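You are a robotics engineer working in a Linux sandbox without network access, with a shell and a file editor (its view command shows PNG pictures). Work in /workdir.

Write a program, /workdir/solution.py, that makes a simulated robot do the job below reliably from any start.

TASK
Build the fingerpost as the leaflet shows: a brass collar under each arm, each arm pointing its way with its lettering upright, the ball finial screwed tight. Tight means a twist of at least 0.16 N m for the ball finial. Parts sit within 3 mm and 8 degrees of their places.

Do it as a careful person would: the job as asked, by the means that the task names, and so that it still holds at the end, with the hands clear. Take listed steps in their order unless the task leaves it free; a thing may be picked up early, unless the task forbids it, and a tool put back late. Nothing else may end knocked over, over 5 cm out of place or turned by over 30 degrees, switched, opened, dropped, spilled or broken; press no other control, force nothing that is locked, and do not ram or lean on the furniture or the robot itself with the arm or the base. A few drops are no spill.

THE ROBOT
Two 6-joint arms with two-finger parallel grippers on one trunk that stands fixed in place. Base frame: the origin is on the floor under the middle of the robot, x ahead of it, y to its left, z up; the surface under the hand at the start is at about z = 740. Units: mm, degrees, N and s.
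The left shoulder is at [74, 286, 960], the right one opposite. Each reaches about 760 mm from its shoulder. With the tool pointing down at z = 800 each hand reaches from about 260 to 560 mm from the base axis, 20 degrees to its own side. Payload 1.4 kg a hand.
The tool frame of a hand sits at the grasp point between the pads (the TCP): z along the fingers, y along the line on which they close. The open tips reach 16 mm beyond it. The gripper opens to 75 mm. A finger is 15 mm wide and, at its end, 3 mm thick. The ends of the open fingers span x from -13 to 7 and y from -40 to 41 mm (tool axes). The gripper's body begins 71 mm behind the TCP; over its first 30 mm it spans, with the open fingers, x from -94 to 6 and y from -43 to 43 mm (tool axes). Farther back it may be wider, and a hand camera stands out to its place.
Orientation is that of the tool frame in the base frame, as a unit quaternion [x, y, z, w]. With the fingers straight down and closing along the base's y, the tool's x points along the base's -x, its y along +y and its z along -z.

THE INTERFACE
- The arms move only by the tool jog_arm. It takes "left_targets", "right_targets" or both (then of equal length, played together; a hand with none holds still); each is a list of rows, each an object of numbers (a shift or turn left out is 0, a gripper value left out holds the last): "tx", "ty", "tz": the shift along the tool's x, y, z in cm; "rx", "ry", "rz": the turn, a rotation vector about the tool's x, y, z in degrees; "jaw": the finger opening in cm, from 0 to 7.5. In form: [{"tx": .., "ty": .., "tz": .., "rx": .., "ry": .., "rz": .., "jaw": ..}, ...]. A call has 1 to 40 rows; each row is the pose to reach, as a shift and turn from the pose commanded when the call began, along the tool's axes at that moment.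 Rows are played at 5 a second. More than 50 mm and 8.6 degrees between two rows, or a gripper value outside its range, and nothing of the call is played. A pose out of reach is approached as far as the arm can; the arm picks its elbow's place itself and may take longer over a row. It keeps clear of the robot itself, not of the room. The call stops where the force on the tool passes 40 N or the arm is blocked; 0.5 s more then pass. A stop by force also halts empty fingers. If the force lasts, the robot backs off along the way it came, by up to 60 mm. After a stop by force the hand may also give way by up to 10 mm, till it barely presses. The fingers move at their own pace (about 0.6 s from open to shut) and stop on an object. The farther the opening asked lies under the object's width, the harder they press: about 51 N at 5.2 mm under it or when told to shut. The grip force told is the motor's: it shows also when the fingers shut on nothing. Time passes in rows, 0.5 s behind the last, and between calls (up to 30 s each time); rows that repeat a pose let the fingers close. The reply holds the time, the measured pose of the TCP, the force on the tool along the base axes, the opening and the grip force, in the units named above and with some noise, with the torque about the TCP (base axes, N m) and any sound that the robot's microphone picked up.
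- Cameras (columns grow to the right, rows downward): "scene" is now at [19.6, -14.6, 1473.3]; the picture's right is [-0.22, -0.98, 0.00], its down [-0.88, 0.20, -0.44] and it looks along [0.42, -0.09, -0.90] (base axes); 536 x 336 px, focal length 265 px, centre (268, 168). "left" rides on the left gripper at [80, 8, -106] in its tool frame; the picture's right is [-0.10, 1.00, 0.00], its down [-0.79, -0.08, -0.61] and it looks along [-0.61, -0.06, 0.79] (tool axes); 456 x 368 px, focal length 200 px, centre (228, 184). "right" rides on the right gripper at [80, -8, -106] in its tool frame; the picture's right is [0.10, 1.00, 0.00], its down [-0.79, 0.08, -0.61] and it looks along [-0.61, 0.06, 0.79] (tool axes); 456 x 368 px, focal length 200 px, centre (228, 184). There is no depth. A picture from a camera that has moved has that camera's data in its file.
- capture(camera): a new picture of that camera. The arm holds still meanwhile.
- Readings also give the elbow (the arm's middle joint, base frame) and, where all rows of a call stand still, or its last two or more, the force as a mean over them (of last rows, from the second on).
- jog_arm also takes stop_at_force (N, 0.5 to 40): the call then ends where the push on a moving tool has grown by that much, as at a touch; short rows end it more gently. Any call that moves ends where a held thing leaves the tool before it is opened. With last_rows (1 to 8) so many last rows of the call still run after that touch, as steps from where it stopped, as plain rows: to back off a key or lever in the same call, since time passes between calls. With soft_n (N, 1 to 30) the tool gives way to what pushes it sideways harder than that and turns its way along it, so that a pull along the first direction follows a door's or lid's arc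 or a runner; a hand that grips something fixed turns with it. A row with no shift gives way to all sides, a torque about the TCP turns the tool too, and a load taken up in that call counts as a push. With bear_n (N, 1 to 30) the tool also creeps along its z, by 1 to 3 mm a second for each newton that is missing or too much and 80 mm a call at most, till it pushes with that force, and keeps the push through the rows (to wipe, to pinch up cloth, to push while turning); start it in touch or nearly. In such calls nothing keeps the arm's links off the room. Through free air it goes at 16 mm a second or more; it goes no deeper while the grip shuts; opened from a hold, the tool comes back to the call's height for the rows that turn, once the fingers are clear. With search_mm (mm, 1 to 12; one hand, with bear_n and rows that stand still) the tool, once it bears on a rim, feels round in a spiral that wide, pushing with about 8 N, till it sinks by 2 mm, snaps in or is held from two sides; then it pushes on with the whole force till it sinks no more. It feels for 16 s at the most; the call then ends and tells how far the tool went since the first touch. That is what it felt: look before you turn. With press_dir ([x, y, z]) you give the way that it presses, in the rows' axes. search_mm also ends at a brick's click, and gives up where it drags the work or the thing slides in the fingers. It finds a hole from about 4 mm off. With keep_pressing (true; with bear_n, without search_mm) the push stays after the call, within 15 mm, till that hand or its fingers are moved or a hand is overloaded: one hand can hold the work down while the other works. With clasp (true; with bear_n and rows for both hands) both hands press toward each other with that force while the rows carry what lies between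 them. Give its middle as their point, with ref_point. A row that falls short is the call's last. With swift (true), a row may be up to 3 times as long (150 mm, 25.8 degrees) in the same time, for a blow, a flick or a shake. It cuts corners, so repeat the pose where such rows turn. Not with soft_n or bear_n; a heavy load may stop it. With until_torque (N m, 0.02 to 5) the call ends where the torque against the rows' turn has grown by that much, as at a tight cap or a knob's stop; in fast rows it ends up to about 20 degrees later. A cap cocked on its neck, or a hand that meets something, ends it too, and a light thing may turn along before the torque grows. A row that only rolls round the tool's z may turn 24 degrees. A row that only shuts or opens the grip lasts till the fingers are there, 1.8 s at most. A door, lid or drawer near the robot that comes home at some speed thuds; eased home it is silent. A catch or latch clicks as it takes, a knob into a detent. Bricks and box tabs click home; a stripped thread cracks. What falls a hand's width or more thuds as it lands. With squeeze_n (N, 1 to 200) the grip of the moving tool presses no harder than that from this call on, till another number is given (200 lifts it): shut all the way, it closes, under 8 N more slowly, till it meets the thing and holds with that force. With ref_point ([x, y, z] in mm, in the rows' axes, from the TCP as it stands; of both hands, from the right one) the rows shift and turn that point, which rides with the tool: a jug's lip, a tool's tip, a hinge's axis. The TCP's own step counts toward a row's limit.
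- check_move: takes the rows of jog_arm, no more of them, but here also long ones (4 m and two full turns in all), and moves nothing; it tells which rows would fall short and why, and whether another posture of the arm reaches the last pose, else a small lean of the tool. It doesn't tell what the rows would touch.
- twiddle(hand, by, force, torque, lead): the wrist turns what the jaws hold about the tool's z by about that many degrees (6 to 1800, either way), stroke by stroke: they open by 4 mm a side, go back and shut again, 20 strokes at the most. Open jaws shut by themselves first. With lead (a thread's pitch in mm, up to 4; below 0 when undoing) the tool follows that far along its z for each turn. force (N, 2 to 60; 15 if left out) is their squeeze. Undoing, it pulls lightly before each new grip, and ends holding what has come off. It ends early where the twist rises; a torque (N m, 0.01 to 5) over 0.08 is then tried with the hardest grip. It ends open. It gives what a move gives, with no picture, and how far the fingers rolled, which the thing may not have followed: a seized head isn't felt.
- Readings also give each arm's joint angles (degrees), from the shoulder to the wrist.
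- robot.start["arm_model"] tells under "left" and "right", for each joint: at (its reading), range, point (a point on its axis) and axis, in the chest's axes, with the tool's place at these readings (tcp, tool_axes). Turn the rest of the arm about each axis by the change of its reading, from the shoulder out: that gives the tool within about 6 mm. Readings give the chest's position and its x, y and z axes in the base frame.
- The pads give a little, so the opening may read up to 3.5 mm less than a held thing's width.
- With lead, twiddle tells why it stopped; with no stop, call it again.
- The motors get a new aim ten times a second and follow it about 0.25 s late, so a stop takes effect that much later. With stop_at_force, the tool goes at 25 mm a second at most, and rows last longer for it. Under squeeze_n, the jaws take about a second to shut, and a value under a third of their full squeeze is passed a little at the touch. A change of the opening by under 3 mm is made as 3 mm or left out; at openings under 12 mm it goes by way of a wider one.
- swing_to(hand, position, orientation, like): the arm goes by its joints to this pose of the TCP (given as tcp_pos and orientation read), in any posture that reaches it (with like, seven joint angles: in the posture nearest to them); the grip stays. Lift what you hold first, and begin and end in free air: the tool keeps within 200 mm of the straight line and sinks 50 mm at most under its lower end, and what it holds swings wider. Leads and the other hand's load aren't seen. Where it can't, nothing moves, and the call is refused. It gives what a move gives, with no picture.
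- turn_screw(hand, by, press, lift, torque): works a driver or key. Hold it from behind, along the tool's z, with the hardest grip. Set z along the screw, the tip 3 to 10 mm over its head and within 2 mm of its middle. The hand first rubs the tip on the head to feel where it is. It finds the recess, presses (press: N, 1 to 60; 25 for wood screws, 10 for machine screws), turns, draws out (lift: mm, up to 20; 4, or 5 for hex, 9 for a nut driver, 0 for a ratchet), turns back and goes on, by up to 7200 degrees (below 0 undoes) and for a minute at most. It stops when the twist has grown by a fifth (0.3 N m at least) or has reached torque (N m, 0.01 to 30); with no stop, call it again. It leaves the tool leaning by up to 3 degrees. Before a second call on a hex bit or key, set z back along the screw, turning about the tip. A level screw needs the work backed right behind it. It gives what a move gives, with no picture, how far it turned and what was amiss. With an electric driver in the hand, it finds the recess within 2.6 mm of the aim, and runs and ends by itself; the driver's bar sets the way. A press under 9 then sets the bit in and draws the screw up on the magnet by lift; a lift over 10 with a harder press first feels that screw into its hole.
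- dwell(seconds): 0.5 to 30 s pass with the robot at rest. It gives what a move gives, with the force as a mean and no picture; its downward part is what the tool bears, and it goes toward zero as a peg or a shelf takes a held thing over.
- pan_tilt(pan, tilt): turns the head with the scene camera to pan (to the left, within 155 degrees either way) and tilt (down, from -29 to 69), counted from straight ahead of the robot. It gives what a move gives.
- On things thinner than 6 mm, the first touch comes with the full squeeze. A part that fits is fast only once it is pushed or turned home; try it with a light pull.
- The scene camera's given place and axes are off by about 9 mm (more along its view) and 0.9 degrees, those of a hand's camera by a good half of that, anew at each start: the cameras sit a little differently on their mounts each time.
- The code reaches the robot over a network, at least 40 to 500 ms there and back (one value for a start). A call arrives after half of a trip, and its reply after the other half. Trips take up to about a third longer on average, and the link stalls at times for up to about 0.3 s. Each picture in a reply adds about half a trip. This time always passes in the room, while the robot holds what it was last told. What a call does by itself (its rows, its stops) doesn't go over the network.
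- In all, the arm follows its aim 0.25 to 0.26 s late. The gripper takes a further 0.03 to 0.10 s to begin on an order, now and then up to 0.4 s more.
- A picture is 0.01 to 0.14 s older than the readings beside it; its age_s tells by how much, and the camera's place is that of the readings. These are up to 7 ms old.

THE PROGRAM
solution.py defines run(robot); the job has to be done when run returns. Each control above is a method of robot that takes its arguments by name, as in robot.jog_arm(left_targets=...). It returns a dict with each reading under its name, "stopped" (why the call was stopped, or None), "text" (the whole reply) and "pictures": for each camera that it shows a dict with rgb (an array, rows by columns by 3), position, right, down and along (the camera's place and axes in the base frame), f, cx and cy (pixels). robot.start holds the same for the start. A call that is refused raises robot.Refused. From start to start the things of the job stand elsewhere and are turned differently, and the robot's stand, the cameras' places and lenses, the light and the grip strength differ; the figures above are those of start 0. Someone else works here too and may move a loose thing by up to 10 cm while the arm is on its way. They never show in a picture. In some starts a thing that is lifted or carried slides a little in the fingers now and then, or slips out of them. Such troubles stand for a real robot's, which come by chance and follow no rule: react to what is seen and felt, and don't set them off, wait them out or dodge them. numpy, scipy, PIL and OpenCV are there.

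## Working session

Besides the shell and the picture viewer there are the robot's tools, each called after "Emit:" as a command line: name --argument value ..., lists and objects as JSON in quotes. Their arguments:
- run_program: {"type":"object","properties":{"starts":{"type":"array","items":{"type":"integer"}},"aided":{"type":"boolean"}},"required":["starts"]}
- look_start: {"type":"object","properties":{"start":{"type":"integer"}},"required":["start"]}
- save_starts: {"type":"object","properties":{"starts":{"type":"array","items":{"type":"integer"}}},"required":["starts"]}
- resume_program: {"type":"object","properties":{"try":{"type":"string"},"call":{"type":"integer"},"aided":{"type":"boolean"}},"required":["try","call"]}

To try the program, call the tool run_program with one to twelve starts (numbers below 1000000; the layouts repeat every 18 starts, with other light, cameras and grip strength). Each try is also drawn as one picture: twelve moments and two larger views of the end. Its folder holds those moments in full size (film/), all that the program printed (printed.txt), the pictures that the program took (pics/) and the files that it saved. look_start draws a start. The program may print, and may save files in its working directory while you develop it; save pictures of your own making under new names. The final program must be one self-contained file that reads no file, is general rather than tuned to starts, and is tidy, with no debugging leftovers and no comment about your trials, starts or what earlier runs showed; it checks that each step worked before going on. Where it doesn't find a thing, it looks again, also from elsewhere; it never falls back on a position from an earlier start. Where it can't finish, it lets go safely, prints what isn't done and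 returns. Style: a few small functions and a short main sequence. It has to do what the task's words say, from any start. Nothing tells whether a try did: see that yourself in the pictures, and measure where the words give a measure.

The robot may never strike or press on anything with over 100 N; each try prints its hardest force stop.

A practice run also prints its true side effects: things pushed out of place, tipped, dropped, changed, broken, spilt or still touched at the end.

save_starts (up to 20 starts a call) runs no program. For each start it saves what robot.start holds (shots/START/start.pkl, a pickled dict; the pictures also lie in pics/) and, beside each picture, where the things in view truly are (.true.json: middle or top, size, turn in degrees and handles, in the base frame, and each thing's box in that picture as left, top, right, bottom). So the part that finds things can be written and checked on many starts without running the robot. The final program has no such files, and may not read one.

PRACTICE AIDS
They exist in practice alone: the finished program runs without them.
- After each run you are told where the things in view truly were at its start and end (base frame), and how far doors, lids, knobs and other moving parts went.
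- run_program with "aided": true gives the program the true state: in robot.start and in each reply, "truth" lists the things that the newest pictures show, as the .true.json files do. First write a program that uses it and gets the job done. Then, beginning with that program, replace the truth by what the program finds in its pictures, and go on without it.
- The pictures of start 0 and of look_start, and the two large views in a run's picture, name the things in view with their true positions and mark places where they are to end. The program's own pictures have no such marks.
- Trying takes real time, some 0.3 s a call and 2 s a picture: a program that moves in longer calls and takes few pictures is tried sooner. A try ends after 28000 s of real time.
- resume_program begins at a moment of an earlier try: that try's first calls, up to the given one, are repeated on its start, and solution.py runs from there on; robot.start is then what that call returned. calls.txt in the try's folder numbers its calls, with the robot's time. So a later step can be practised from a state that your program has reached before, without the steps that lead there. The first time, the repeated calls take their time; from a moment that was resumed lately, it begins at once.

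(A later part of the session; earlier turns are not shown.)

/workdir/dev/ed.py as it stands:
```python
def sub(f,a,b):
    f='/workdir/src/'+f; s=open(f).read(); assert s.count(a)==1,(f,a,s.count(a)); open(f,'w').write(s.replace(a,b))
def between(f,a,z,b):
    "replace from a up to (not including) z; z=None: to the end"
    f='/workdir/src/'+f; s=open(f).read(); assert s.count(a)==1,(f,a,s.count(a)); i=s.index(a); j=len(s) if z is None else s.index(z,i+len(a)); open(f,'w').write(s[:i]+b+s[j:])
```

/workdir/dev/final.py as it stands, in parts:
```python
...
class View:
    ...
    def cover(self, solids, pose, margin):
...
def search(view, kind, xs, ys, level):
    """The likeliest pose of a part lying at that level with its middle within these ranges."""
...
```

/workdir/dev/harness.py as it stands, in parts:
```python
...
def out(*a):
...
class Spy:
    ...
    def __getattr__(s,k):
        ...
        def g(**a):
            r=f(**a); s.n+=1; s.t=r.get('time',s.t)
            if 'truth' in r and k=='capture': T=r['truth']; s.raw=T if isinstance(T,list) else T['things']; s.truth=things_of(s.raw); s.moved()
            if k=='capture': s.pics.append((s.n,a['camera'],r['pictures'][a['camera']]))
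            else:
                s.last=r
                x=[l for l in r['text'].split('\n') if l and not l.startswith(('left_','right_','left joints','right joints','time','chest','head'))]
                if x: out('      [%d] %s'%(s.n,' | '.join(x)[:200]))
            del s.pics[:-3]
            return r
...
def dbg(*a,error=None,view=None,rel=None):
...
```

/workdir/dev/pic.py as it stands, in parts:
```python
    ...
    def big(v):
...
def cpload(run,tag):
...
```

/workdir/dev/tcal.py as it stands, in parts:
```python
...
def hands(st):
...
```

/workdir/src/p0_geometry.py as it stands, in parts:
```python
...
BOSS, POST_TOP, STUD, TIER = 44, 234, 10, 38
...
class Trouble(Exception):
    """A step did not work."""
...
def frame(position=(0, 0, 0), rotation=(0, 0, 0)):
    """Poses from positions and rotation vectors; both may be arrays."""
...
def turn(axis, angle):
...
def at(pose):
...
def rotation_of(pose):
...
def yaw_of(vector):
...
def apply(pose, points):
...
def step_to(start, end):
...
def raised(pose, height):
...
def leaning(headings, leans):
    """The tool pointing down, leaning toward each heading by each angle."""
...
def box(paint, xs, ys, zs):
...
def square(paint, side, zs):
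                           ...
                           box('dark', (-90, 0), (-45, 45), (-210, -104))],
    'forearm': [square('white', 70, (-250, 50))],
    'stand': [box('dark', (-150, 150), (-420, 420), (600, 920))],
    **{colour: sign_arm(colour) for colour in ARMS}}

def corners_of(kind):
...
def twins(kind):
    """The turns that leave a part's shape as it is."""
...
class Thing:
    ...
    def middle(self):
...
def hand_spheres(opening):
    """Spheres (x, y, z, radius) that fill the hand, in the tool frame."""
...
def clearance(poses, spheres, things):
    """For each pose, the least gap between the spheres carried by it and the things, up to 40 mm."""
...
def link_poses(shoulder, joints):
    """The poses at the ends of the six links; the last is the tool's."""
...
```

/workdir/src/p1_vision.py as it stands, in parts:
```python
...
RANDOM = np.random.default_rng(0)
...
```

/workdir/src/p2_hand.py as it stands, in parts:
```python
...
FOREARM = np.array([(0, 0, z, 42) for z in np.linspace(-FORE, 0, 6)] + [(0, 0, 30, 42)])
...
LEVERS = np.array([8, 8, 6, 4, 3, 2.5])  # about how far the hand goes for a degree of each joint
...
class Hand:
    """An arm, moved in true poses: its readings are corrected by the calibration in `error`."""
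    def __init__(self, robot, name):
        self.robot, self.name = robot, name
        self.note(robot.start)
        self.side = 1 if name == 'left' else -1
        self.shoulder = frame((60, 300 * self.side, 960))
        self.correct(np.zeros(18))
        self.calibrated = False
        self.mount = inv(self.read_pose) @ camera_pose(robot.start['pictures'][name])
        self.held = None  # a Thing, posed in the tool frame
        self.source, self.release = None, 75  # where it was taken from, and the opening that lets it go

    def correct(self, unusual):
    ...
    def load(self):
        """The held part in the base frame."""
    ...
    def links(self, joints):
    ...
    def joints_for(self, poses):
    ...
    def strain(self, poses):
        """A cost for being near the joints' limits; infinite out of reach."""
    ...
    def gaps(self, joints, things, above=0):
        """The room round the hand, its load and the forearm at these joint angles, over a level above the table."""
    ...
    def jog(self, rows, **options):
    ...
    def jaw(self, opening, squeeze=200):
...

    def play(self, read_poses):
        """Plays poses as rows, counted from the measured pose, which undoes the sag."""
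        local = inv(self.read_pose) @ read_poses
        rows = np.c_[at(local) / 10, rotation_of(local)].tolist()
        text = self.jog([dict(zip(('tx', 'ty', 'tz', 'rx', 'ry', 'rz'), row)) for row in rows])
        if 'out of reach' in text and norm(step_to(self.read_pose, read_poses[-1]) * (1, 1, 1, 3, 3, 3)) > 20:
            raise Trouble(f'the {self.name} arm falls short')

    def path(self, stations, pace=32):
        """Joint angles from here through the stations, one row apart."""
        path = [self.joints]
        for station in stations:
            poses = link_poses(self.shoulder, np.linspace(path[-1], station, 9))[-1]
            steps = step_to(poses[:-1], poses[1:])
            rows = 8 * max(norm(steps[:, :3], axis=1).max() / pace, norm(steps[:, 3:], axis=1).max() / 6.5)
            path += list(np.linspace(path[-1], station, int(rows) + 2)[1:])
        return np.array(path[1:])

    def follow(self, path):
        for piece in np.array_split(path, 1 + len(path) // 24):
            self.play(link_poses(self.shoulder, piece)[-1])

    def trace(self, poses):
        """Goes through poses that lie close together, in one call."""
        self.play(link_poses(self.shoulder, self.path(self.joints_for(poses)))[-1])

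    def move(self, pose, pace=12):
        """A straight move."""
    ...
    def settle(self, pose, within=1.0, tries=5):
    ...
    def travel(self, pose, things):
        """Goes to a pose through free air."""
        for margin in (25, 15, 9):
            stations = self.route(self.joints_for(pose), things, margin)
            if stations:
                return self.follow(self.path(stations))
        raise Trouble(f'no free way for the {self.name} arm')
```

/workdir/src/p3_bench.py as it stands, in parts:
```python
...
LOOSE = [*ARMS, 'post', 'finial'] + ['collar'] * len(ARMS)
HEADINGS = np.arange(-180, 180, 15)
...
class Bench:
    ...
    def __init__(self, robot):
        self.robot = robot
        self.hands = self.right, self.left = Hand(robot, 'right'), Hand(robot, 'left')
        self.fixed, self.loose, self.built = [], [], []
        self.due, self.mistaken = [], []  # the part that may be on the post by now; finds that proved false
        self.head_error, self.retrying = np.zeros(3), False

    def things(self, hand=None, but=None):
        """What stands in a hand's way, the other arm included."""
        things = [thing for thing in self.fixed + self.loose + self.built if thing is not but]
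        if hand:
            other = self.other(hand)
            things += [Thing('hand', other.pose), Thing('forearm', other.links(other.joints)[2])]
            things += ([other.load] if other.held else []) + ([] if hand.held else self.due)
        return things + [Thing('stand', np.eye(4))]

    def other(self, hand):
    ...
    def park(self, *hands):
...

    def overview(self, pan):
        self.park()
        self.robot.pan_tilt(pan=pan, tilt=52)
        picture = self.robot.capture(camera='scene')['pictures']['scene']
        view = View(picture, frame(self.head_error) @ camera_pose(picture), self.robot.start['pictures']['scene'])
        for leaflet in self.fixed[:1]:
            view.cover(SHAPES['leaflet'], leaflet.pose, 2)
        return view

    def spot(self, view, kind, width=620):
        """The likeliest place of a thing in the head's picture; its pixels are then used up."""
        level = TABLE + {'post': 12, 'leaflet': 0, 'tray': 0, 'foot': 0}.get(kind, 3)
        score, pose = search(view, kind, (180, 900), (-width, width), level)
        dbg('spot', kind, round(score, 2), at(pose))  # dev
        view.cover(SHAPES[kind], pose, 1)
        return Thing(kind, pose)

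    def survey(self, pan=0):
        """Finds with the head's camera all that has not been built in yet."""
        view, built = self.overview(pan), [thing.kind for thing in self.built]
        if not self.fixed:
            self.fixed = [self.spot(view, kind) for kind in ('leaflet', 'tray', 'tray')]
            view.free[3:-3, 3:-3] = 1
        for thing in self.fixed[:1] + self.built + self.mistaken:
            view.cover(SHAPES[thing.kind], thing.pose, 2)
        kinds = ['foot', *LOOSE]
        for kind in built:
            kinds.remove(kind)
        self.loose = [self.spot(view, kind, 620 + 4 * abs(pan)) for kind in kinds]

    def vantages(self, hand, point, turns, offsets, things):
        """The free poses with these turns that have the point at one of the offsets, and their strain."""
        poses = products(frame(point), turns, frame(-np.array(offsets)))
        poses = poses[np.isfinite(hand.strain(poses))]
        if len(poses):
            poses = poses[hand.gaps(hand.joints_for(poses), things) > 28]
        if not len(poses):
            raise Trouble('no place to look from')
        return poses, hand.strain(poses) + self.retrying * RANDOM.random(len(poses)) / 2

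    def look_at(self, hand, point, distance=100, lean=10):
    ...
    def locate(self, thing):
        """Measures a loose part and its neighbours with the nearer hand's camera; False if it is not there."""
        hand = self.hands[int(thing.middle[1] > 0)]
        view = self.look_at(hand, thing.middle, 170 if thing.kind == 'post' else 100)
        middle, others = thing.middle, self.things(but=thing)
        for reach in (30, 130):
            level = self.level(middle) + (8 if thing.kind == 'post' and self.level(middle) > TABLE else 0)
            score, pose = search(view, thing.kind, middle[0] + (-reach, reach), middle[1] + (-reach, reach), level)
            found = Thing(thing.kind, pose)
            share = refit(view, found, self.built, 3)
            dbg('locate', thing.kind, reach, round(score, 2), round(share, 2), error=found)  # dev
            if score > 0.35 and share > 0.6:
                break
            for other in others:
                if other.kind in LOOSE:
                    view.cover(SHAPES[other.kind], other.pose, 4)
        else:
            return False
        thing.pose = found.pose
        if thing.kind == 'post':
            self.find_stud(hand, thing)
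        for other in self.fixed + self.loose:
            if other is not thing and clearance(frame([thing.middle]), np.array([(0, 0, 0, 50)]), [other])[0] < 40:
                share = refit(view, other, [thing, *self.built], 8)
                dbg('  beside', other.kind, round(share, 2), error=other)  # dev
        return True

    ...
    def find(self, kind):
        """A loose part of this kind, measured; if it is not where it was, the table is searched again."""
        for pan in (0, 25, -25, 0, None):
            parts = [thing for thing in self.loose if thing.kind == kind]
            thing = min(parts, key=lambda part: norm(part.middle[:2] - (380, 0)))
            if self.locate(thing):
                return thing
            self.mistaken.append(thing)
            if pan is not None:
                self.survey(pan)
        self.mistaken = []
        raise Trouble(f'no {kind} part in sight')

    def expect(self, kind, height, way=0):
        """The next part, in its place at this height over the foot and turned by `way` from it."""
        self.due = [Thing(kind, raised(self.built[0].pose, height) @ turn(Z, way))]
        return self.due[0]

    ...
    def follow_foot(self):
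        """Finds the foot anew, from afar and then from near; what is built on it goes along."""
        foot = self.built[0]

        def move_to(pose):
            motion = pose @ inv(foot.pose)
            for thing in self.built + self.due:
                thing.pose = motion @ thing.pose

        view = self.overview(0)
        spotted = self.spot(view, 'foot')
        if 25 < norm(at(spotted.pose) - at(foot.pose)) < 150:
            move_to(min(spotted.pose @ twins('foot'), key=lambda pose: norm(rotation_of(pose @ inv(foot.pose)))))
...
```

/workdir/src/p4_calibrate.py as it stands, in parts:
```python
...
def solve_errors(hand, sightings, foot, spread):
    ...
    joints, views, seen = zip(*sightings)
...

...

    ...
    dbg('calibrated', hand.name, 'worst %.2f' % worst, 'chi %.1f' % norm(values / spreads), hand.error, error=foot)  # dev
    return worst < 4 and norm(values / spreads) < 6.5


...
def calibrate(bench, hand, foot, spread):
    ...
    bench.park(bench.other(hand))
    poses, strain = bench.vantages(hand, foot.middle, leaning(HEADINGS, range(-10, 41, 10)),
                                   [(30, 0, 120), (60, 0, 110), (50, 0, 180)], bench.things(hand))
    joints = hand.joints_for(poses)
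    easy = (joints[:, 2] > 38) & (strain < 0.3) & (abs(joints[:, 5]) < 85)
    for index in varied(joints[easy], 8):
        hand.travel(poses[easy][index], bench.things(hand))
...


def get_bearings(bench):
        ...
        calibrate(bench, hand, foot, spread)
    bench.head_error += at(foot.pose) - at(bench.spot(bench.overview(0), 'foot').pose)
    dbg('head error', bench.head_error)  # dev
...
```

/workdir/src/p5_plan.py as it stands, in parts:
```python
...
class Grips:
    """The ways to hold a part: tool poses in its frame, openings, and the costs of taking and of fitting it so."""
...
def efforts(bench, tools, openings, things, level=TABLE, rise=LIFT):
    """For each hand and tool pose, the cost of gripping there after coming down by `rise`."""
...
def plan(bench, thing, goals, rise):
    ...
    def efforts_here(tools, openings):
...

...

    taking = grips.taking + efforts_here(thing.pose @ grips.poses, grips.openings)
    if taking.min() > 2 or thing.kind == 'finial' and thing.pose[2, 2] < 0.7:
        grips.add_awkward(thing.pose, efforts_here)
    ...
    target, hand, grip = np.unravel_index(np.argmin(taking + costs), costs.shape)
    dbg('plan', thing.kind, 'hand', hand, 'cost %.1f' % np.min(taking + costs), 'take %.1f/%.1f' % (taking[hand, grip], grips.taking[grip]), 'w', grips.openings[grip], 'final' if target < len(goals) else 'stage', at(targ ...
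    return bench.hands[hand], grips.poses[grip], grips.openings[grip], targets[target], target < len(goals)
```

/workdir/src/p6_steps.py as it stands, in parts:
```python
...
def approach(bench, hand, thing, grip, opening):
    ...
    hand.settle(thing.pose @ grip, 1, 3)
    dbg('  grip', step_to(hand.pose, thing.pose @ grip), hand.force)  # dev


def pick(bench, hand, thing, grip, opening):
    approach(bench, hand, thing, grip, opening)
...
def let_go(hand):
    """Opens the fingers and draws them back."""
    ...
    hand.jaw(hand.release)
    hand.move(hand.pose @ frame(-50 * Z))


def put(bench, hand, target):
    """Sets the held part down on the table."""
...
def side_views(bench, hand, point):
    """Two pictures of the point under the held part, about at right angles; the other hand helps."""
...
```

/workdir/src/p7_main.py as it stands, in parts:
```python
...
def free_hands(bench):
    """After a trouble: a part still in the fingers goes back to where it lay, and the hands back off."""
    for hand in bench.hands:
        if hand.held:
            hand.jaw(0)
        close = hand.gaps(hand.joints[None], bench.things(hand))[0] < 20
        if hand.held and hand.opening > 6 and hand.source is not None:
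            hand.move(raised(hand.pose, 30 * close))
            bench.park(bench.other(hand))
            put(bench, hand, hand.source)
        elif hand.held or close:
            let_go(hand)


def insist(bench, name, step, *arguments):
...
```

```bash
cd /workdir; python - <<'E'
import re,glob,collections,numpy as np
T=collections.defaultdict(list);F=collections.defaultdict(list)
for f in glob.glob('runs/0[23]*/log.txt'):
    for l in open(f):
        m=re.search(r'locate (\w+) (\d+) ([-\d.]+) ([-\d.]+) ERR \[(.*?)\]',l)
        if m:
            k=m[1] if m[1] in('foot','post','collar','finial','white') else 'arm'; e=np.linalg.norm(np.array(m[5].split(),float))
            (T if e<14 else F)[k].append((float(m[3]),float(m[4])))
for k in T:
    a=np.array(T[k]); print(k,len(a),'lowest',sorted(set(map(tuple,a.tolist())),key=sum)[:5],'false',sorted(set(F[k]),key=lambda x:-sum(x))[:5])
E
```

```text
foot 77 lowest [(0.51, 0.44), (0.51, 0.47), (0.39, 0.75), (0.68, 0.49), (0.42, 0.78)] false [(0.33, 0.47), (0.38, 0.3), (0.38, 0.26), (0.21, 0.31), (0.2, 0.3)]
post 10 lowest [(0.49, 0.83), (0.75, 0.92), (0.7, 0.98), (0.76, 0.97), (0.75, 0.98)] false []
collar 17 lowest [(0.86, 0.9), (0.82, 0.95), (0.84, 0.94), (0.87, 0.91), (0.86, 0.94)] false []
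arm 18 lowest [(0.45, 0.85), (0.56, 0.77), (0.41, 0.94), (0.48, 0.94), (0.5, 0.94)] false []
white 2 lowest [(0.48, 0.88), (0.69, 0.75)] false []
finial 4 lowest [(0.68, 0.91), (0.72, 0.91), (0.7, 0.94), (0.79, 0.95)] false []
```

```bash
cd /workdir; python - <<'E'
import sys; sys.path.insert(0,'dev')
from ed import *
sub('p4_calibrate.py',"worst < 4 and","worst < 2.5 and")
sub('p4_calibrate.py',"""    poses, strain = bench.vantages(hand, foot.middle, leaning(HEADINGS, range(-10, 41, 10)),
                                   [(30, 0, 120), (60, 0, 110), (50, 0, 180)], bench.things(hand))
    joints = hand.joints_for(poses)
    easy = (joints[:, 2] > 38) & (strain < 0.3) & (abs(joints[:, 5]) < 85)
""","""    poses, _ = bench.vantages(hand, foot.middle, leaning(HEADINGS, range(-10, 41, 10)),
                              [(30, 0, 120), (60, 0, 110), (50, 0, 180)], bench.things(hand))
    joints = hand.joints_for(poses)
    easy = (joints[:, 2] > 38) & (hand.strain(poses) < 0.3) & (abs(joints[:, 5]) < 85)
    if easy.sum() < 8:
        raise Trouble('no places to look at the foot from')
""")
sub('p3_bench.py',"""        return poses, hand.strain(poses) + self.retrying * RANDOM.random(len(poses)) / 2
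""","""        whim = np.sin(np.radians(yaw_of(point - at(poses @ hand.mount)) + RANDOM.uniform(0, 360))) / 2
        return poses, hand.strain(poses) + whim * bool(self.retrying or self.misses)
""")
sub('p3_bench.py',"""have the point at one of the offsets, and their strain.\"\"\"""","""have the point at one of the offsets, and their costs.

        After a trouble or a miss the costs favour a side at random, so that the next look is from elsewhere.
        \"\"\"""")
sub('p3_bench.py',"self.due, self.mistaken = [], []  # the part that may be on the post by now; finds that proved false","self.due, self.misses = [], []  # the part that may be on the post by now; finds not borne out from near")
between('p3_bench.py',"    def survey(","    def vantages(",'''    def survey(self):
        """Finds with the head's camera all that has not been built in yet; what was missed twice is ruled out."""
        view, kinds = self.overview(), ['foot', *LOOSE]
        if not self.fixed:
            self.fixed = [self.spot(view, kind) for kind in ('leaflet', 'tray', 'tray')]
            view.free[3:-3, 3:-3] = 1
        false = [miss for miss in self.misses if sum(norm(miss.middle - other.middle) < 25 for other in self.misses) > 1]
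        for thing in self.fixed[:1] + self.built + false:
            view.cover(SHAPES[thing.kind], thing.pose, 2)
        for thing in self.built:
            kinds.remove(thing.kind)
        self.loose = [self.spot(view, kind) for kind in kinds]

''')
sub('p3_bench.py',"def overview(self, pan):","def overview(self):")
sub('p3_bench.py',"pan_tilt(pan=pan,","pan_tilt(pan=0,")
sub('p3_bench.py',"def spot(self, view, kind, width=620):","def spot(self, view, kind):")
sub('p3_bench.py',"(-width, width), level)","(-620, 620), level)")
sub('p3_bench.py',"self.overview(0)","self.overview()")
sub('p4_calibrate.py',"bench.overview(0)","bench.overview()")
sub('p3_bench.py',"if score > 0.35 and share > 0.6:","if score > 0.35 and share > (0.42 if thing.kind == 'foot' else 0.6):")
between('p3_bench.py',"        for pan in (0, 25","    def expect(",'''        self.misses = []
        for _ in range(6):
            parts = [thing for thing in self.loose if thing.kind == kind]
            thing = min(parts, key=lambda part: norm(part.middle[:2] - (380, 0)))
            if self.locate(thing):
                self.misses = []
                return thing
            self.misses.append(thing)
            self.survey()
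        self.misses = []
        raise Trouble(f'no {kind} part in sight')

''')
E
```

```text
(no output)
```

Emit:
run_program --starts '[5,16]' --aided true

```text
start 5: the program ran to its end; ended at 708 s after 392 calls; force stops 0; side effects: none; picture: runs/031_start5/film.png
truly, at the start (base frame, mm): iron signpost foot middle [446.0, 21.0, 762.0], turned 11.0 degrees; square post middle [388.0, -240.0, 758.0], turned 90.0 degrees; brass collar middle [321.0, -320.0, 750.0], turned -163.0 degrees; blue sign arm middle [445.0, 369.0, 757.0], turned -90.0 degrees; brass collar middle [298.0, -370.0, 750.0], turned 90.0 degrees; yellow sign arm middle [271.0, 371.0, 757.0], turned -90.0 degrees; brass collar middle [388.0, -310.0, 750.0], turned 90.0 degrees; green sign arm middle [552.0, 235.0, 753.0], turned -151.0 degrees; brass collar middle [388.0, -370.0, 750.0], turned 90.0 degrees; red sign arm middle [329.0, 370.0, 757.0], turned -90.0 degrees; brass collar middle [543.0, -173.0, 746.0], turned -5.0 degrees; white sign arm middle [387.0, 370.0, 757.0], turned -90.0 degrees; ball finial middle [579.0, -346.0, 755.0], turned -10.0 degrees; collar tray middle [388.0, -305.0, 746.0], turned -90.0 degrees; sign arm tray middle [387.0, 369.0, 746.0], turned -90.0 degrees; orange t-shirt middle [547.0, -590.0, 775.0], its own corners (two of the hem, then the upper outer ends) [[466.0, -585.0, 742.0], [542.0, -567.0, 741.0], [563.0, -688.0, 741.0], [486.0, -517.0, 743.0]], the middle of its top edge [639.0, -643.0, 742.0], 17% lying open
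truly, at the end (base frame, mm): iron signpost foot middle [380.0, 2.0, 762.0], turned 89.0 degrees; square post middle [380.0, 2.0, 869.0], turned 179.0 degrees; brass collar middle [321.0, -320.0, 750.0], turned -163.0 degrees; blue sign arm middle [381.0, 61.0, 809.0], turned 90.0 degrees; brass collar middle [298.0, -370.0, 750.0], turned 90.0 degrees; yellow sign arm middle [342.0, 181.0, 753.0], turned 39.0 degrees; brass collar middle [380.0, 2.0, 828.0], turned -165.0 degrees; green sign arm middle [552.0, 235.0, 753.0], turned -151.0 degrees; brass collar middle [388.0, -370.0, 750.0], turned 90.0 degrees; red sign arm middle [329.0, 370.0, 757.0], turned -90.0 degrees; brass collar middle [380.0, 2.0, 790.0], turned -32.0 degrees; white sign arm middle [387.0, 370.0, 757.0], turned -90.0 degrees; ball finial middle [579.0, -346.0, 755.0], turned -10.0 degrees; sign arm tray middle [387.0, 369.0, 746.0], turned -90.0 degrees; collar tray middle [388.0, -305.0, 746.0], turned -90.0 degrees; orange t-shirt middle [547.0, -590.0, 775.0], its own corners (two of the hem, then the upper outer ends) [[466.0, -585.0, 742.0], [542.0, -567.0, 741.0], [563.0, -688.0, 741.0], [486.0, -517.0, 743.0]], the middle of its top edge [639.0, -643.0, 742.0], 17% lying open
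fit the yellow arm: the left arm falls short
fit the yellow arm: the left arm falls short
fit the yellow arm: the left arm falls short
fit the yellow arm: the left arm falls short
fit the yellow arm: the left arm falls short
fit the yellow arm: the left arm falls short
Not done: fit the yellow arm, fit the collar under the green arm, fit the green arm, fit the collar under the red arm, fit the red arm, fit the collar under the white arm, fit the white arm, screw the finial tight, move the hands clear

start 16: the program ran to its end; ended at 732 s after 418 calls; force stops 0; side effects: fp green is still touched; picture: runs/031_start16/film.png
truly, at the start (base frame, mm): iron signpost foot middle [462.0, -4.0, 762.0], turned -12.0 degrees; square post middle [452.0, -193.0, 758.0], turned 93.0 degrees; brass collar middle [334.0, -37.0, 746.0], turned 78.0 degrees; blue sign arm middle [490.0, 409.0, 757.0], turned -101.0 degrees; brass collar middle [369.0, -328.0, 750.0], turned 93.0 degrees; yellow sign arm middle [319.0, 443.0, 757.0], turned -101.0 degrees; brass collar middle [456.0, -263.0, 750.0], turned 93.0 degrees; green sign arm middle [562.0, 380.0, 757.0], turned 75.0 degrees; brass collar middle [459.0, -323.0, 750.0], turned 93.0 degrees; red sign arm middle [376.0, 432.0, 757.0], turned -101.0 degrees; brass collar middle [537.0, -105.0, 746.0], turned 95.0 degrees; white sign arm middle [433.0, 420.0, 757.0], turned -101.0 degrees; ball finial middle [594.0, -341.0, 759.0], turned 44.0 degrees; collar tray middle [456.0, -258.0, 746.0], turned -87.0 degrees; sign arm tray middle [433.0, 419.0, 746.0], turned -101.0 degrees
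truly, at the end (base frame, mm): iron signpost foot middle [426.0, 56.0, 762.0], turned 0.0 degrees; square post middle [423.0, 57.0, 869.0], turned 180.0 degrees; brass collar middle [425.0, 56.0, 790.0], turned 105.0 degrees; blue sign arm middle [484.0, 57.0, 809.0], turned 0.0 degrees; brass collar middle [369.0, -328.0, 750.0], turned 93.0 degrees; yellow sign arm middle [365.0, 57.0, 847.0], turned 180.0 degrees; brass collar middle [424.0, 58.0, 866.0], turned 162.0 degrees; green sign arm middle [325.0, 552.0, 951.0], turned 45.0 degrees; brass collar middle [459.0, -323.0, 750.0], turned 93.0 degrees; red sign arm middle [379.0, 431.0, 757.0], turned -101.0 degrees; brass collar middle [424.0, 57.0, 828.0], turned -179.0 degrees; white sign arm middle [436.0, 419.0, 757.0], turned -101.0 degrees; ball finial middle [594.0, -341.0, 759.0], turned 30.0 degrees; sign arm tray middle [436.0, 418.0, 746.0], turned -101.0 degrees; orange t-shirt middle [597.0, -540.0, 775.0], its own corners (two of the hem, then the upper outer ends) [[516.0, -535.0, 742.0], [592.0, -517.0, 741.0], [613.0, -638.0, 741.0], [536.0, -467.0, 743.0]], the middle of its top edge [689.0, -593.0, 742.0], 17% lying open; collar tray middle [456.0, -258.0, 746.0], turned -87.0 degrees
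fit the green arm: the right arm falls short
fit the green arm: the left arm falls short
fit the green arm: the right arm falls short
fit the green arm: the left arm falls short
fit the green arm: the left arm falls short
fit the green arm: the left arm falls short
while withdrawing: the left arm falls short
while withdrawing: the left arm falls short
Not done: fit the green arm, fit the collar under the red arm, fit the red arm, fit the collar under the white arm, fit the white arm, screw the finial tight, move the hands clear
```

```bash
cd /workdir; for s in 5 16; do grep -v spot runs/031_start$s/log.txt | grep -B7 -A1 TROUBLE | cut -c1-235 | head -34; echo; done; grep -h "MOVED" runs/031*/log.txt | cut -c1-150
```

```text
      [239] left hand out of reach, approached as far as the arm can: row 1 (row 1: the arm would meet the robot's body; short by 8.0 mm and 0.0 degrees)
      [240] left hand out of reach, approached as far as the arm can: row 1 (row 1: the arm would meet the robot's body; short by 9.0 mm and 0.0 degrees)
      [241] left hand out of reach, approached as far as the arm can: row 1 (row 1: the arm would meet the robot's body; short by 9.0 mm and 1.0 degrees)
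      [242] left hand out of reach, approached as far as the arm can: row 1 (row 1: the arm would meet the robot's body; short by 9.0 mm and 1.0 degrees)
      [243] left hand out of reach, approached as far as the arm can: row 1 (row 1: the arm would meet the robot's body; short by 10.0 mm and 1.0 degrees)
 244  387s pregrasp yellow 0.97 like 0.61 [ 0.9 -0.1 -0.4  0.1 -0.   0.1] ERR [-1.1 -3.5  0.2] 0.2
      [245] left hand out of reach, approached as far as the arm can: row 1 (row 1: the arm would meet the robot's body; short by 10.0 mm and 0.0 degrees)
 245  388s TROUBLE fit the yellow arm the left arm falls short 
 250  395s     route 25 19 2 [40. 31.] 
--
      [269] left hand out of reach, approached as far as the arm can: row 1 (row 1: the arm would meet the robot's body; short by 8.0 mm and 0.0 degrees)
      [270] left hand out of reach, approached as far as the arm can: row 1 (row 1: the arm would meet the robot's body; short by 8.0 mm and 1.0 degrees)
      [271] left hand out of reach, approached as far as the arm can: row 1 (row 1: the arm would meet the robot's body; short by 9.0 mm and 1.0 degrees)
      [272] left hand out of reach, approached as far as the arm can: row 1 (row 1: the arm would meet the robot's body; short by 8.0 mm and 1.0 degrees)
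      [273] left hand out of reach, approached as far as the arm can: row 1 (row 1: the arm would meet the robot's body; short by 8.0 mm and 1.0 degrees)
 274  449s pregrasp yellow 0.97 like 0.61 [ 0.7 -0.4 -0.3  0.1 -0.1  0.1] ERR [-1.1 -3.1  0.1] 0.2
      [275] left hand out of reach, approached as far as the arm can: row 1 (row 1: the arm would meet the robot's body; short by 9.0 mm and 0.0 degrees)
 275  450s TROUBLE fit the yellow arm the left arm falls short 
 278  455s     route 25 17 2 [40.  28.9] 
--
      [296] left hand out of reach, approached as far as the arm can: row 1 (row 1: the arm would meet the robot's body; short by 9.0 mm and 0.0 degrees)
      [297] left hand out of reach, approached as far as the arm can: row 1 (row 1: the arm would meet the robot's body; short by 8.0 mm and 0.0 degrees)
      [298] left hand out of reach, approached as far as the arm can: row 1 (row 1: the arm would meet the robot's body; short by 8.0 mm and 0.0 degrees)
      [299] left hand out of reach, approached as far as the arm can: row 1 (row 1: the arm would meet the robot's body; short by 8.0 mm and 0.0 degrees)
      [300] left hand out of reach, approached as far as the arm can: row 1 (row 1: the arm would meet the robot's body; short by 8.0 mm and 0.0 degrees)
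 301  505s pregrasp yellow 0.97 like 0.61 [ 0.9 -0.4 -0.2  0.  -0.1  0.3] ERR [-0.8 -2.9  0. ] 0.2
      [302] left hand out of reach, approached as far as the arm can: row 1 (row 1: the arm would meet the robot's body; short by 9.0 mm and 0.0 degrees)
 302  507s TROUBLE fit the yellow arm the left arm falls short 
 307  517s follow foot 0.88 [-0.5 -0.4 -0.8 -0.3 -0.1  0.1] ERR [ 0.6  1.  -0.8] 0.6
--
      [327] left hand out of reach, approached as far as the arm can: row 1 (row 1: the arm would meet the robot's body; short by 9.0 mm and 0.0 degrees)
      [328] left hand out of reach, approached as far as the arm can: row 1 (row 1: the arm would meet the robot's body; short by 10.0 mm and 1.0 degrees)
      [329] left hand out of reach, approached as far as the arm can: row 1 (row 1: the arm would meet the robot's body; short by 10.0 mm and 1.0 degrees)
      [330] left hand out of reach, approached as far as the arm can: row 1 (row 1: the arm would meet the robot's body; short by 10.0 mm and 1.0 degrees)

 315  536s plan green hand 1 cost 5.1 take 3.8/0.0 w 46 final [426.7  59.6 937.4] q [ -4.  57.  59.  58. -33. -76.] [-25.  28.  66.  72.  34.  61.] 
 319  542s pregrasp green 0.96 like 0.72 [ 1.5 -1.7 -0.1  0.  -0.1 -0.3] ERR [-0.7 -4.1  1.3] 0.7
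 327  550s   grip [-2.7  0.  -7.  -0.4  0.6  0.1] [-3.2  0.5  6.9] 
 330  555s   lifted 23.5 [ 8.9 -1.  -2.7] 
 330  555s     route 25 17 2 [32.8 20.5] 
 335  565s     route 25 91 2 [40.  34.4] 
      [337] right hand out of reach, approached as far as the arm can: row 18 (row 18: the arm would meet the other arm; short by 25.0 mm and 5.0 degrees)
 337  575s TROUBLE fit the green arm the right arm falls short 
      [339] left hand out of reach, approached as far as the arm can: row 1 (row 1: the arm would meet the other arm; short by 6.0 mm and 0.0 degrees)
 339  577s TROUBLE fit the green arm the left arm falls short 
      [341] left hand out of reach, approached as far as the arm can: row 2 (row 2: the arm would meet the other arm; short by 10.0 mm and 0.0 degrees)
--
 389  682s plan green hand 1 cost 1.4 take 0.0/0.0 w 46 final [425.6  61.1 937.4] q [-3. 42. 91. 22. 25. 38.] [-25.  28.  66.  72.  34.  62.] 
 394  687s pregrasp green 0.92 like 0.66 [ 0.3  1.3 -0.1 -0.1  0.1  0.2] ERR [-1.3 -0.4  0.6] 0.4
 397  690s   grip [ 0.1 -0.3 -0.3 -0.1 -0.1 -0.2] [ 1.8 -0.9  0.7] 
 400  694s   lifted 23.5 [ 6.4 -1.4 -2.4] 
 400  694s     route 25 2 2 [19.5 20.5] 
 403  700s     route 25 101 3 [40.  33.4] 
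      [405] right hand out of reach, approached as far as the arm can: row 20 (row 20: the arm would meet the other arm; short by 14.0 mm and 2.0 degrees)
 405  711s TROUBLE fit the green arm the right arm falls short 
      [407] left hand out of reach, approached as far as the arm can: row 2 (row 2: the arm would meet the other arm; short by 13.0 mm and 0.0 degrees)
 407  713s TROUBLE fit the green arm the left arm falls short 
      [409] left hand out of reach, approached as far as the arm can: row 1 (row 1: the arm would meet the other arm; short by 10.0 mm and 0.0 degrees)
 409  714s TROUBLE fit the green arm the left arm falls short 
      [411] left hand out of reach, approached as far as the arm can: row 1 (row 1: the arm would meet the other arm; short by 10.0 mm and 0.0 degrees)
 411  716s TROUBLE fit the green arm the left arm falls short 
      [413] left hand out of reach, approached as far as the arm can: row 1 (row 1: the arm would meet the other arm; short by 10.0 mm and 0.0 degrees)

      [73] MOVED iron signpost foot (array([462.,  -4., 762.]), -12.0, 0) -> (array([426.,  56., 762.]), 0.0, 0)
      [167] MOVED blue sign arm (array([490., 409., 757.]), -101.0, 0) -> (array([398., 244., 753.]), -39.0, 0)
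      [354] MOVED green sign arm (array([562., 380., 757.]), 75.0, 0) -> (array([569., 379., 757.]), 75.0, 0)
      [389] MOVED green sign arm (array([569., 379., 757.]), 75.0, 0) -> (array([547., 185., 753.]), -46.0, 0)
      [71] MOVED iron signpost foot (array([446.,  21., 762.]), 11.0, 0) -> (array([380.,   2., 762.]), 89.0, 0)
      [236] MOVED yellow sign arm (array([271., 371., 757.]), -90.0, 0) -> (array([342., 181., 753.]), 39.0, 0)
```

```bash
cd /workdir; grep -E "plan yellow" runs/031_start5/log.txt | cut -c1-200 | head -4; grep -h "out of reach" runs/031*/log.txt | sed 's/.*\] //; s/row [0-9]*//g; s/short by.*//' | sort | uniq -c; python - <<'E'
import sys,re; sys.path.insert(0,'dev')
from pic import *
from p2_hand import *
res=pickle.load(open('runs/028_start0/res.pkl','rb')); sh=frame((60,-300,960)); shl=frame((60,300,960))
st=pickle.load(open('shots/0/start.pkl','rb'))
class F: start=st
L=Hand(F,'left'); T=[Thing('hand',L.read_pose),Thing('forearm',link_poses(shl,L.joints)[2])]
bad=[];ok=[]
for a,q,t in res:
    m=re.search(r'row (\d+): ([^;]*)',t); path=np.linspace(a,q,41)[1:]
    n=int(m.group(1)) if m else 41; ok+=list(path[:n-1])
    if m and 'other' in m.group(2): bad.append(path[n-1])
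bad=np.array(bad); ok=np.array(ok); S=hand_spheres(75)
import p0_geometry
def g(q):
    K=link_poses(sh,q); big=lambda s:s+(0,0,0,60)
    return np.array([clearance(K[5],big(S),T[:1]),clearance(K[5],big(S),T[1:]),clearance(K[2],big(FOREARM),T[:1]),clearance(K[2],big(FOREARM),T[1:])])+60
G=g(bad); print(np.sort(G.min(0)).round()); print(G.argmin(0)[np.argsort(G.min(0))]); print(np.sort(g(ok).min(0))[:200:5].round())
E
```

```text
 219  350s plan yellow hand 1 cost 8.7 take 1.7/0.0 w 34 stage [295.3 142.5 753. ] q [ -4.  12. 138.  29.   0.  87.] [-11.  35. 101.  43.   1. -49.] 
 236  378s plan yellow hand 1 cost 1.0 take 0.3/0.0 w 46 final [381.6   2.3 937.1] q [-44.  21. 124.  28. -29. -81.] [-38.  23.  72.  64.  24.  48.] 
 266  441s plan yellow hand 1 cost 1.0 take 0.3/0.0 w 46 final [383.7   5.3 937.1] q [-44.  22. 123.  29. -29. -81.] [-38.  23.  72.  64.  25.  49.] 
 293  498s plan yellow hand 1 cost 1.0 take 0.3/0.0 w 46 final [382.6   5.8 937.1] q [-44.  22. 123.  30. -29. -81.] [-38.  23.  72.  64.  25.  49.] 
      7 left hand out of reach, approached as far as the arm can:  (: the arm would meet the other arm; 
     36 left hand out of reach, approached as far as the arm can:  (: the arm would meet the robot's body; 
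      2 right hand out of reach, approached as far as the arm can:  (: the arm would meet the other arm; 
[-28. -27. -23. -17. -16. -15. -14. -14. -11.  -8.  -3.  -2.  -1.  -0.   3.   3.   3.   3.   3.   4.   5.   5.   6.   7.   7.   8.  11.  11.  12.  12.  12.  13.  13.  13.  15.  15.  16.  16.  17.  17.  18.  18.  19.
  19.  20.  20.  22.  23.  23.  25.  27.  32.  46.]
[0 0 0 0 2 0 0 0 2 0 0 2 0 0 2 3 0 2 0 2 0 0 2 0 0 3 0 0 0 0 0 3 0 2 0 3 3 3 3 3 0 3 3 3 2 2 3 2 2 0 0 3 2]
[-20. -16. -11.  -9.  -7.  -5.  -5.  -4.  -2.  -1.   1.   2.   4.   5.   6.   7.   8.   9.   9.  10.  10.  11.  11.  12.  13.  13.  14.  14.  15.  16.  16.  17.  17.  18.  18.  19.  19.  19.  20.  20.]
```

```bash
cd /workdir; python - <<'E'
import sys,re; sys.path.insert(0,'dev')
from pic import *
from p2_hand import *
shl=frame((60,300,960)); S=hand_spheres(46)
q=np.array([-44,21,124,28,-29,-81.]); P=link_poses(shl,q)[-1]
for dz in (0,20,35,45):
    Q=raised(P,dz); pts=apply(Q,S[:,:3]); i=np.argmin(pts[:,0]-S[:,3]); print(at(Q),pts[i],S[i],clearance(Q[None],S,[Thing('stand',np.eye(4))]))
res=pickle.load(open('runs/028_start0/res.pkl','rb')); sh=frame((60,-300,960))
bad=[]
for a,q,t in res:
    m=re.search(r'row (\d+): ([^;]*)',t); path=np.linspace(a,q,41)[1:]
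    if m and 'body' in m.group(2): bad.append(path[int(m.group(1))-1])
S=hand_spheres(75)
for X0,Z0 in ((150,920),(165,930),(175,935),(180,940)):
    SHAPES['t']=[box(None,(-150,X0),(-420,420),(600,Z0))]; T=[Thing('t',np.eye(4))]
    print(X0,Z0,np.sort(clearance(link_poses(sh,np.array(bad))[-1],S,T))[-8:],clearance(raised(P,35)[None],S,T))
E
sed -n '/^ 304/,/^ 338/p' runs/031_start16/log.txt | cut -c1-200 | grep -v spot | head -20
```

```text
[292.1 134.8 760.2] [182.9  62.4 815.4] [  86.    8. -113.   16.] [16.9]
[292.1 134.8 780.2] [182.9  62.4 835.4] [  86.    8. -113.   16.] [16.9]
[292.1 134.8 795.2] [182.9  62.4 850.4] [  86.    8. -113.   16.] [16.9]
[292.1 134.8 805.2] [182.9  62.4 860.4] [  86.    8. -113.   16.] [16.9]
150 920 [10.5 10.6 11.2 11.3 11.6 14.5 15.5 21.3] [16.9]
165 930 [-6.  -5.7 -4.4 -3.8 -3.7 -3.4  4.5  6.3] [1.9]
175 935 [-16.  -15.7 -14.4 -13.8 -13.7 -13.4  -3.7  -0.5] [-8.1]
180 940 [-20.7 -19.8 -19.4 -18.8 -18.7 -18.4  -8.7  -5.5] [-13.1]
 304  511s   at rim [-0.  -0.4  0.2 -0.   0.1 -0.2] [1.3 0.5 0.6] 
 305  514s   pressed [  0.2   0.  -11.4  -0.1   0.2  -0.2] [0.4 1.  0.6] 
 307  520s   lowered [ 0.5  0.3  3.5  0.1 -0.2 -0.2] [0.9 1.1 2.6] 
 309  523s     route 25 7 2 [25.2 28.4] 
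 311  525s   seat collar 0.91 0.61 [-1.   1.7  0.3  0.2 -0.1 -0.1] ERR [ 0.8 -2.6  0.6]
 311  525s CHECKPOINT 7 cpu 56 
 311  525s     route 25 2 2 [17.7 40. ] 
 315  536s locate green 30 0.55 0.95 ERR [-2.5 -2.3  1.4] 0.5
 315  536s   beside leaflet 0.86 ERR [ 1.9 -2.2  0.4] 0.5
 315  536s   beside tray 0.66 ERR [-0.7 -2.5 -0.4]
 315  536s plan green hand 1 cost 5.1 take 3.8/0.0 w 46 final [426.7  59.6 937.4] q [ -4.  57.  59.  58. -33. -76.] [-25.  28.  66.  72.  34.  61.] 
 319  542s pregrasp green 0.96 like 0.72 [ 1.5 -1.7 -0.1  0.  -0.1 -0.3] ERR [-0.7 -4.1  1.3] 0.7
 327  550s   grip [-2.7  0.  -7.  -0.4  0.6  0.1] [-3.2  0.5  6.9] 
 330  555s   lifted 23.5 [ 8.9 -1.  -2.7] 
 330  555s     route 25 17 2 [32.8 20.5] 
 335  565s     route 25 91 2 [40.  34.4] 
      [337] right hand out of reach, approached as far as the arm can: row 18 (row 18: the arm would meet the other arm; short by 25.0 mm and 5.0 degrees)
 337  575s TROUBLE fit the green arm the right arm falls short 
      [339] left hand out of reach, approached as far as the arm can: row 1 (row 1: the arm would meet the other arm; short by 6.0 mm and 0.0 degrees)
 339  577s TROUBLE fit the green arm the left arm falls short 
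```

View /workdir/runs/031_start16/film.png

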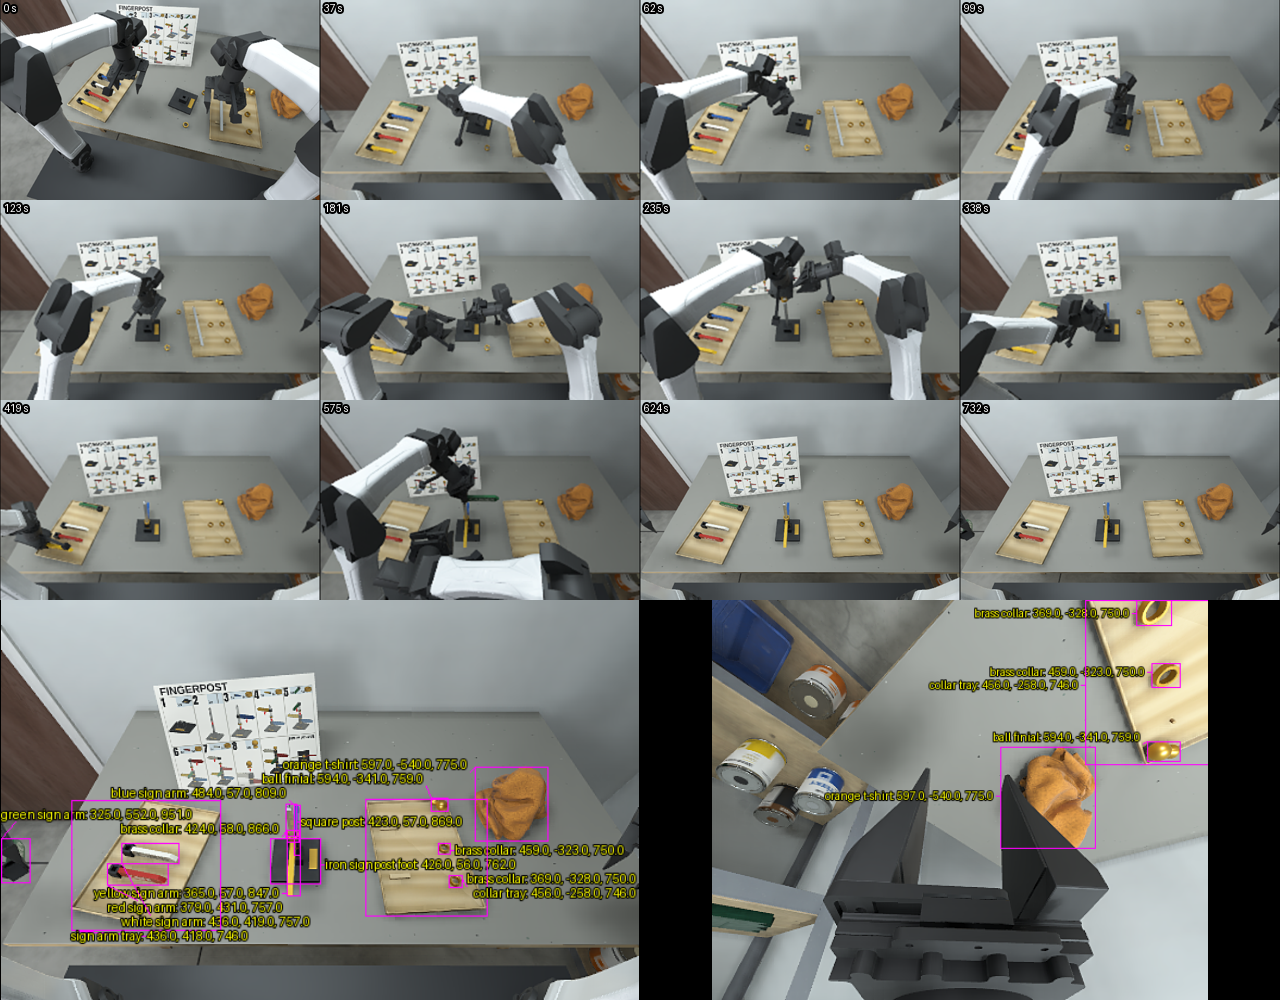

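```bash
cd /workdir; python - <<'E'
import sys; sys.path.insert(0,'dev')
from ed import *
sub('p0_geometry.py',"""    'forearm': [square('white', 70, (-250, 50))],
    'stand': [box('dark', (-150, 150), (-420, 420), (600, 920))],
""","""    'limb': [square('white', 110, (-280, 50))],
    'stand': [box('dark', (-150, 174), (-420, 420), (600, 935))],
""")
sub('p3_bench.py',"""            things += [Thing('hand', other.pose), Thing('forearm', other.links(other.joints)[2])]
""","""            things += [Thing('hand', other.pose)] + [Thing('limb', pose) for pose in other.links(other.joints)[1:3]]
""")
between('p2_hand.py',"    def play(","    def path(",'''    def rows(self, path):
        """Joint angles as rows, counted from the measured pose, which undoes the sag."""
        local = inv(self.read_pose) @ link_poses(self.shoulder, path)[-1]
        return [dict(zip(('tx', 'ty', 'tz', 'rx', 'ry', 'rz'), row))
                for row in np.c_[at(local) / 10, rotation_of(local)].tolist()]

    def allows(self, path):
        """Whether the robot itself finds the way within reach and clear of its body."""
        rows = self.rows(path[::-1 - len(path) // 40][::-1])
        try:
            text = self.robot.check_move(**{self.name + '_targets': rows})['text']
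        except self.robot.Refused:
            return True
        return 'fall short' not in text

    def play(self, path):
        text = self.jog(self.rows(path))
        if 'out of reach' in text and norm((self.joints - path[-1]) * LEVERS) > 25:
            raise Trouble(f'the {self.name} arm falls short')

''')
sub('p2_hand.py',"self.play(link_poses(self.shoulder, piece)[-1])","self.play(piece)")
sub('p2_hand.py',"self.play(link_poses(self.shoulder, self.path(self.joints_for(poses)))[-1])","self.play(self.path(self.joints_for(poses)))")
sub('p2_hand.py',"""            if stations:
""","""            if stations and self.allows(self.path(stations)):
""")
sub('p7_main.py',"""    for hand in bench.hands:
        if hand.held:
            hand.jaw(0)
""","""    for hand in sorted(bench.hands, key=lambda hand: bool(hand.held)):
        if hand.held:
            hand.jaw(0)
""")
sub('p7_main.py',"""            hand.move(raised(hand.pose, 30 * close))
            bench.park(bench.other(hand))
""","""            bench.park(bench.other(hand))
            hand.settle(raised(hand.pose, 30 * close), 5, 3)
""")
sub('p7_main.py',"""        elif hand.held or close:
            let_go(hand)
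""","""        elif hand.held or close and hand.release:
            let_go(hand)
""")
sub('p2_hand.py',"""        self.source, self.release = None, 75  # where it was taken from, and the opening that lets it go
""","""        self.source = None  # where it was taken from
        self.release = None  # while the fingers are round a part: the opening that lets it go
""")
sub('p7_main.py',"""        close = hand.gaps(hand.joints[None], bench.things(hand))[0] < 20
        if hand.held and hand.opening > 6 and hand.source is not None:
            bench.park(bench.other(hand))
            hand.settle(raised(hand.pose, 30 * close), 5, 3)
            put(bench, hand, hand.source)
        elif hand.held or close and hand.release:
            let_go(hand)
""","""        if hand.held and hand.opening > 6 and hand.source is not None:
            bench.park(bench.other(hand))
            if hand.gaps(hand.joints[None], bench.things(hand))[0] < 15:
                hand.settle(raised(hand.pose, 30), 5, 3)
            put(bench, hand, hand.source)
        elif hand.release:
            let_go(hand)
""")
sub('p6_steps.py',"""    hand.move(hand.pose @ frame(-50 * Z))
""","""    hand.release = None
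    hand.move(hand.pose @ frame(-50 * Z))
""")
sub('p6_steps.py',"""    dbg('  grip', step_to(hand.pose, thing.pose @ grip), hand.force)  # dev
""","""    dbg('  grip', step_to(hand.pose, thing.pose @ grip), hand.force)  # dev
    if norm(at(hand.pose) - at(thing.pose @ grip)) > 9:
        raise Trouble(f'the fingers do not get round the {thing.kind} part')
""")
sub('p5_plan.py',"""    taking = grips.taking + efforts_here(thing.pose @ grips.poses, grips.openings)
    if taking.min() > 2""","""    whim = bench.retrying * RANDOM.normal(0, 0.7, 3)  # after a trouble, another grip may do better
    grips.taking = grips.taking + abs(grips.poses[:, :3, 2] @ whim)
    taking = grips.taking + efforts_here(thing.pose @ grips.poses, grips.openings)
    if taking.min() > 2""")
s=open('dev/harness.py').read()
s=s.replace("if x: out(","if x and not (k=='check_move' and 'short' not in r['text']): out(").replace("('left_','right_',","('stops so far','left_','right_',")
open('dev/harness.py','w').write(s)
E
cat > dev/tviews.py <<'E'
"offline: the watcher's choices for all foot yaws"
from pic import *
import builtins,time
builtins.dbg=lambda *a,**k:print('   ',*a) if 'views' in a[0] or 'route' in a[0] else 0
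from p7_main import *
import p2_hand
class V:
    def cover(s,*a): pass
def follow(s,p): s.read_pose=link_poses(s.shoulder,p[-1])[-1]; print('       q',p[-1].round(),len(p))
Hand.follow=follow; Hand.allows=lambda s,p:True; Hand.look=lambda s:V()
b=cpload('031_start16','12'); b.loose=[]
home=lambda h:h.shoulder @ turn(Z, 45 * h.side) @ frame((310, 0, 25)) @ leaning(0, 12)[0]
b.due=[]
for kind,yaw in [('collar',0),('green',0),('green',90),('green',180),('green',-90),('finial',0),('post',0)]:
  for h in b.hands:
    for k in b.hands: k.read_pose=home(k); k.held=None
    post=Thing('post',raised(b.built[0].pose,POST_TOP)); b.built=b.built[:1]+([post] if kind!='post' else [])
    sock=at(post.pose) if kind!='post' else at(b.built[0].pose)+BOSS*Z
    rim=frame(sock-corners_of(kind)[:,2].min()*Z)@turn(Z,yaw); g=Grips(kind); best=[]
    for goal in raised(rim,-50 if kind!='finial' else 0)@twins(kind)[:4]:
        ok=np.isfinite(g.building); c=g.building[ok]+efforts(b,goal@g.poses[ok],g.openings[ok],b.things(),rise=80 if kind!='finial' else 30)[b.hands.index(h)]
        best.append((c.min(),goal,g.poses[ok][c.argmin()]))
    c,goal,grip=min(best,key=lambda x:x[0]); print(kind,yaw,h.name,'cost %.1f'%c)
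    if c>7: continue
    h.held=Thing(kind,inv(grip)); h.opening=24
    h.read_pose=link_poses(h.shoulder,h.joints_for(raised(goal,72 if kind!='finial' else 12)@grip))[-1]
    try: side_views(b,h,sock)
    except Trouble as e: print('   !!',e)
E
cd dev; OMP_NUM_THREADS=1 python tviews.py
```

```text
collar 0 right cost 0.6
       q [ -5.   1. 118.   5.  38. -70.] 15
      views (-36, 163, 2.1) own 48.0
collar 0 left cost 0.5
       q [ 19.  38.  60.  43. -61.  41.] 21
      views (80, 163, 2.2) own -18.0
green 0 right cost 1.1
       q [ -3.  47.  51.  73.  77. -11.] 17
      views (-81, 163, 3.2) own 3.0
green 0 left cost 0.6
       q [ 17.  37.  73.  17. -69.  52.] 21
      views (81, 163, 2.7) own -3.0
green 90 right cost 1.1
        route 25 50 2 [40. 40.]
       q [-74.  11. 106.  21. -66.  45.] 34
      views (-6, 237, 3.4) own 93.0
green 90 left cost 1.3
       q [ 36.  -6. 125.  -8.   4.  95.] 20
        route 25 2 2 [40.  38.1]
       q [ 25.  14.  73.  47. -57. -40.] 22
      views (20, 163, 2.3) (92, 198, 2.6) own -93.0
green 180 right cost 1.1
       q [ -5.  47.  43.  82.  67. -10.] 16
        route 25 1 2 [36.6 35.9]
       q [ -1.  -6. 120.  11.  41. -67.] 8
      views (-81, 163, 3.1) (-38, 197, 2.6) own 3.0
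green 180 left cost 0.6
       q [ 25.  -7. 122.  -2. -20.  83.] 19
        route 25 7 2 [35.9 36.3]
       q [ 17.  37.  73.  17. -69.  52.] 14
      views (37, 198, 2.6) (81, 163, 2.7) own -3.0
green -90 right cost 1.1
       q [-7. 20. 62. 85. 66. 74.] 23
       q [-23. -18. 136.   0.  -5. -94.] 28
      views (-92, 197, 3.1) (-6, 163, 2.7) own 93.0
green -90 left cost 1.3
        route 25 86 3 [40.  35.3]
       q [ 77.  19. 100.  -3.  57. -61.] 31
      views (23, 198, 2.8) own -93.0
finial 0 right cost 0.2
       q [ -5.   1. 118.   5.  38. -70.] 15
      views (-36, 163, 2.6) own 48.0
finial 0 left cost 0.1
       q [ 21.  11. 105.   1. -36.  73.] 20
      views (50, 163, 2.6) own -34.0
post 0 right cost 0.1
       q [ -5.  62.  60.  50.  67. -11.] 18
        route 25 19 3 [22.7 37.1]
       q [-22.  18. 134. -14.  -3. -95.] 16
      views (-81, 163, 2.3) (-4, 163, 3.1) own 93.0
post 0 left cost 0.3
        route 25 2 2 [40.  22.7]
       q [ 27.  41. 127. -56. -18.  84.] 23
        route 25 25 3 [22.7 38.3]
       q [ 18.  39.  72.  59. -66. -81.] 24
      views (35, 163, 2.5) (107, 238, 3.3) own -3.0
```

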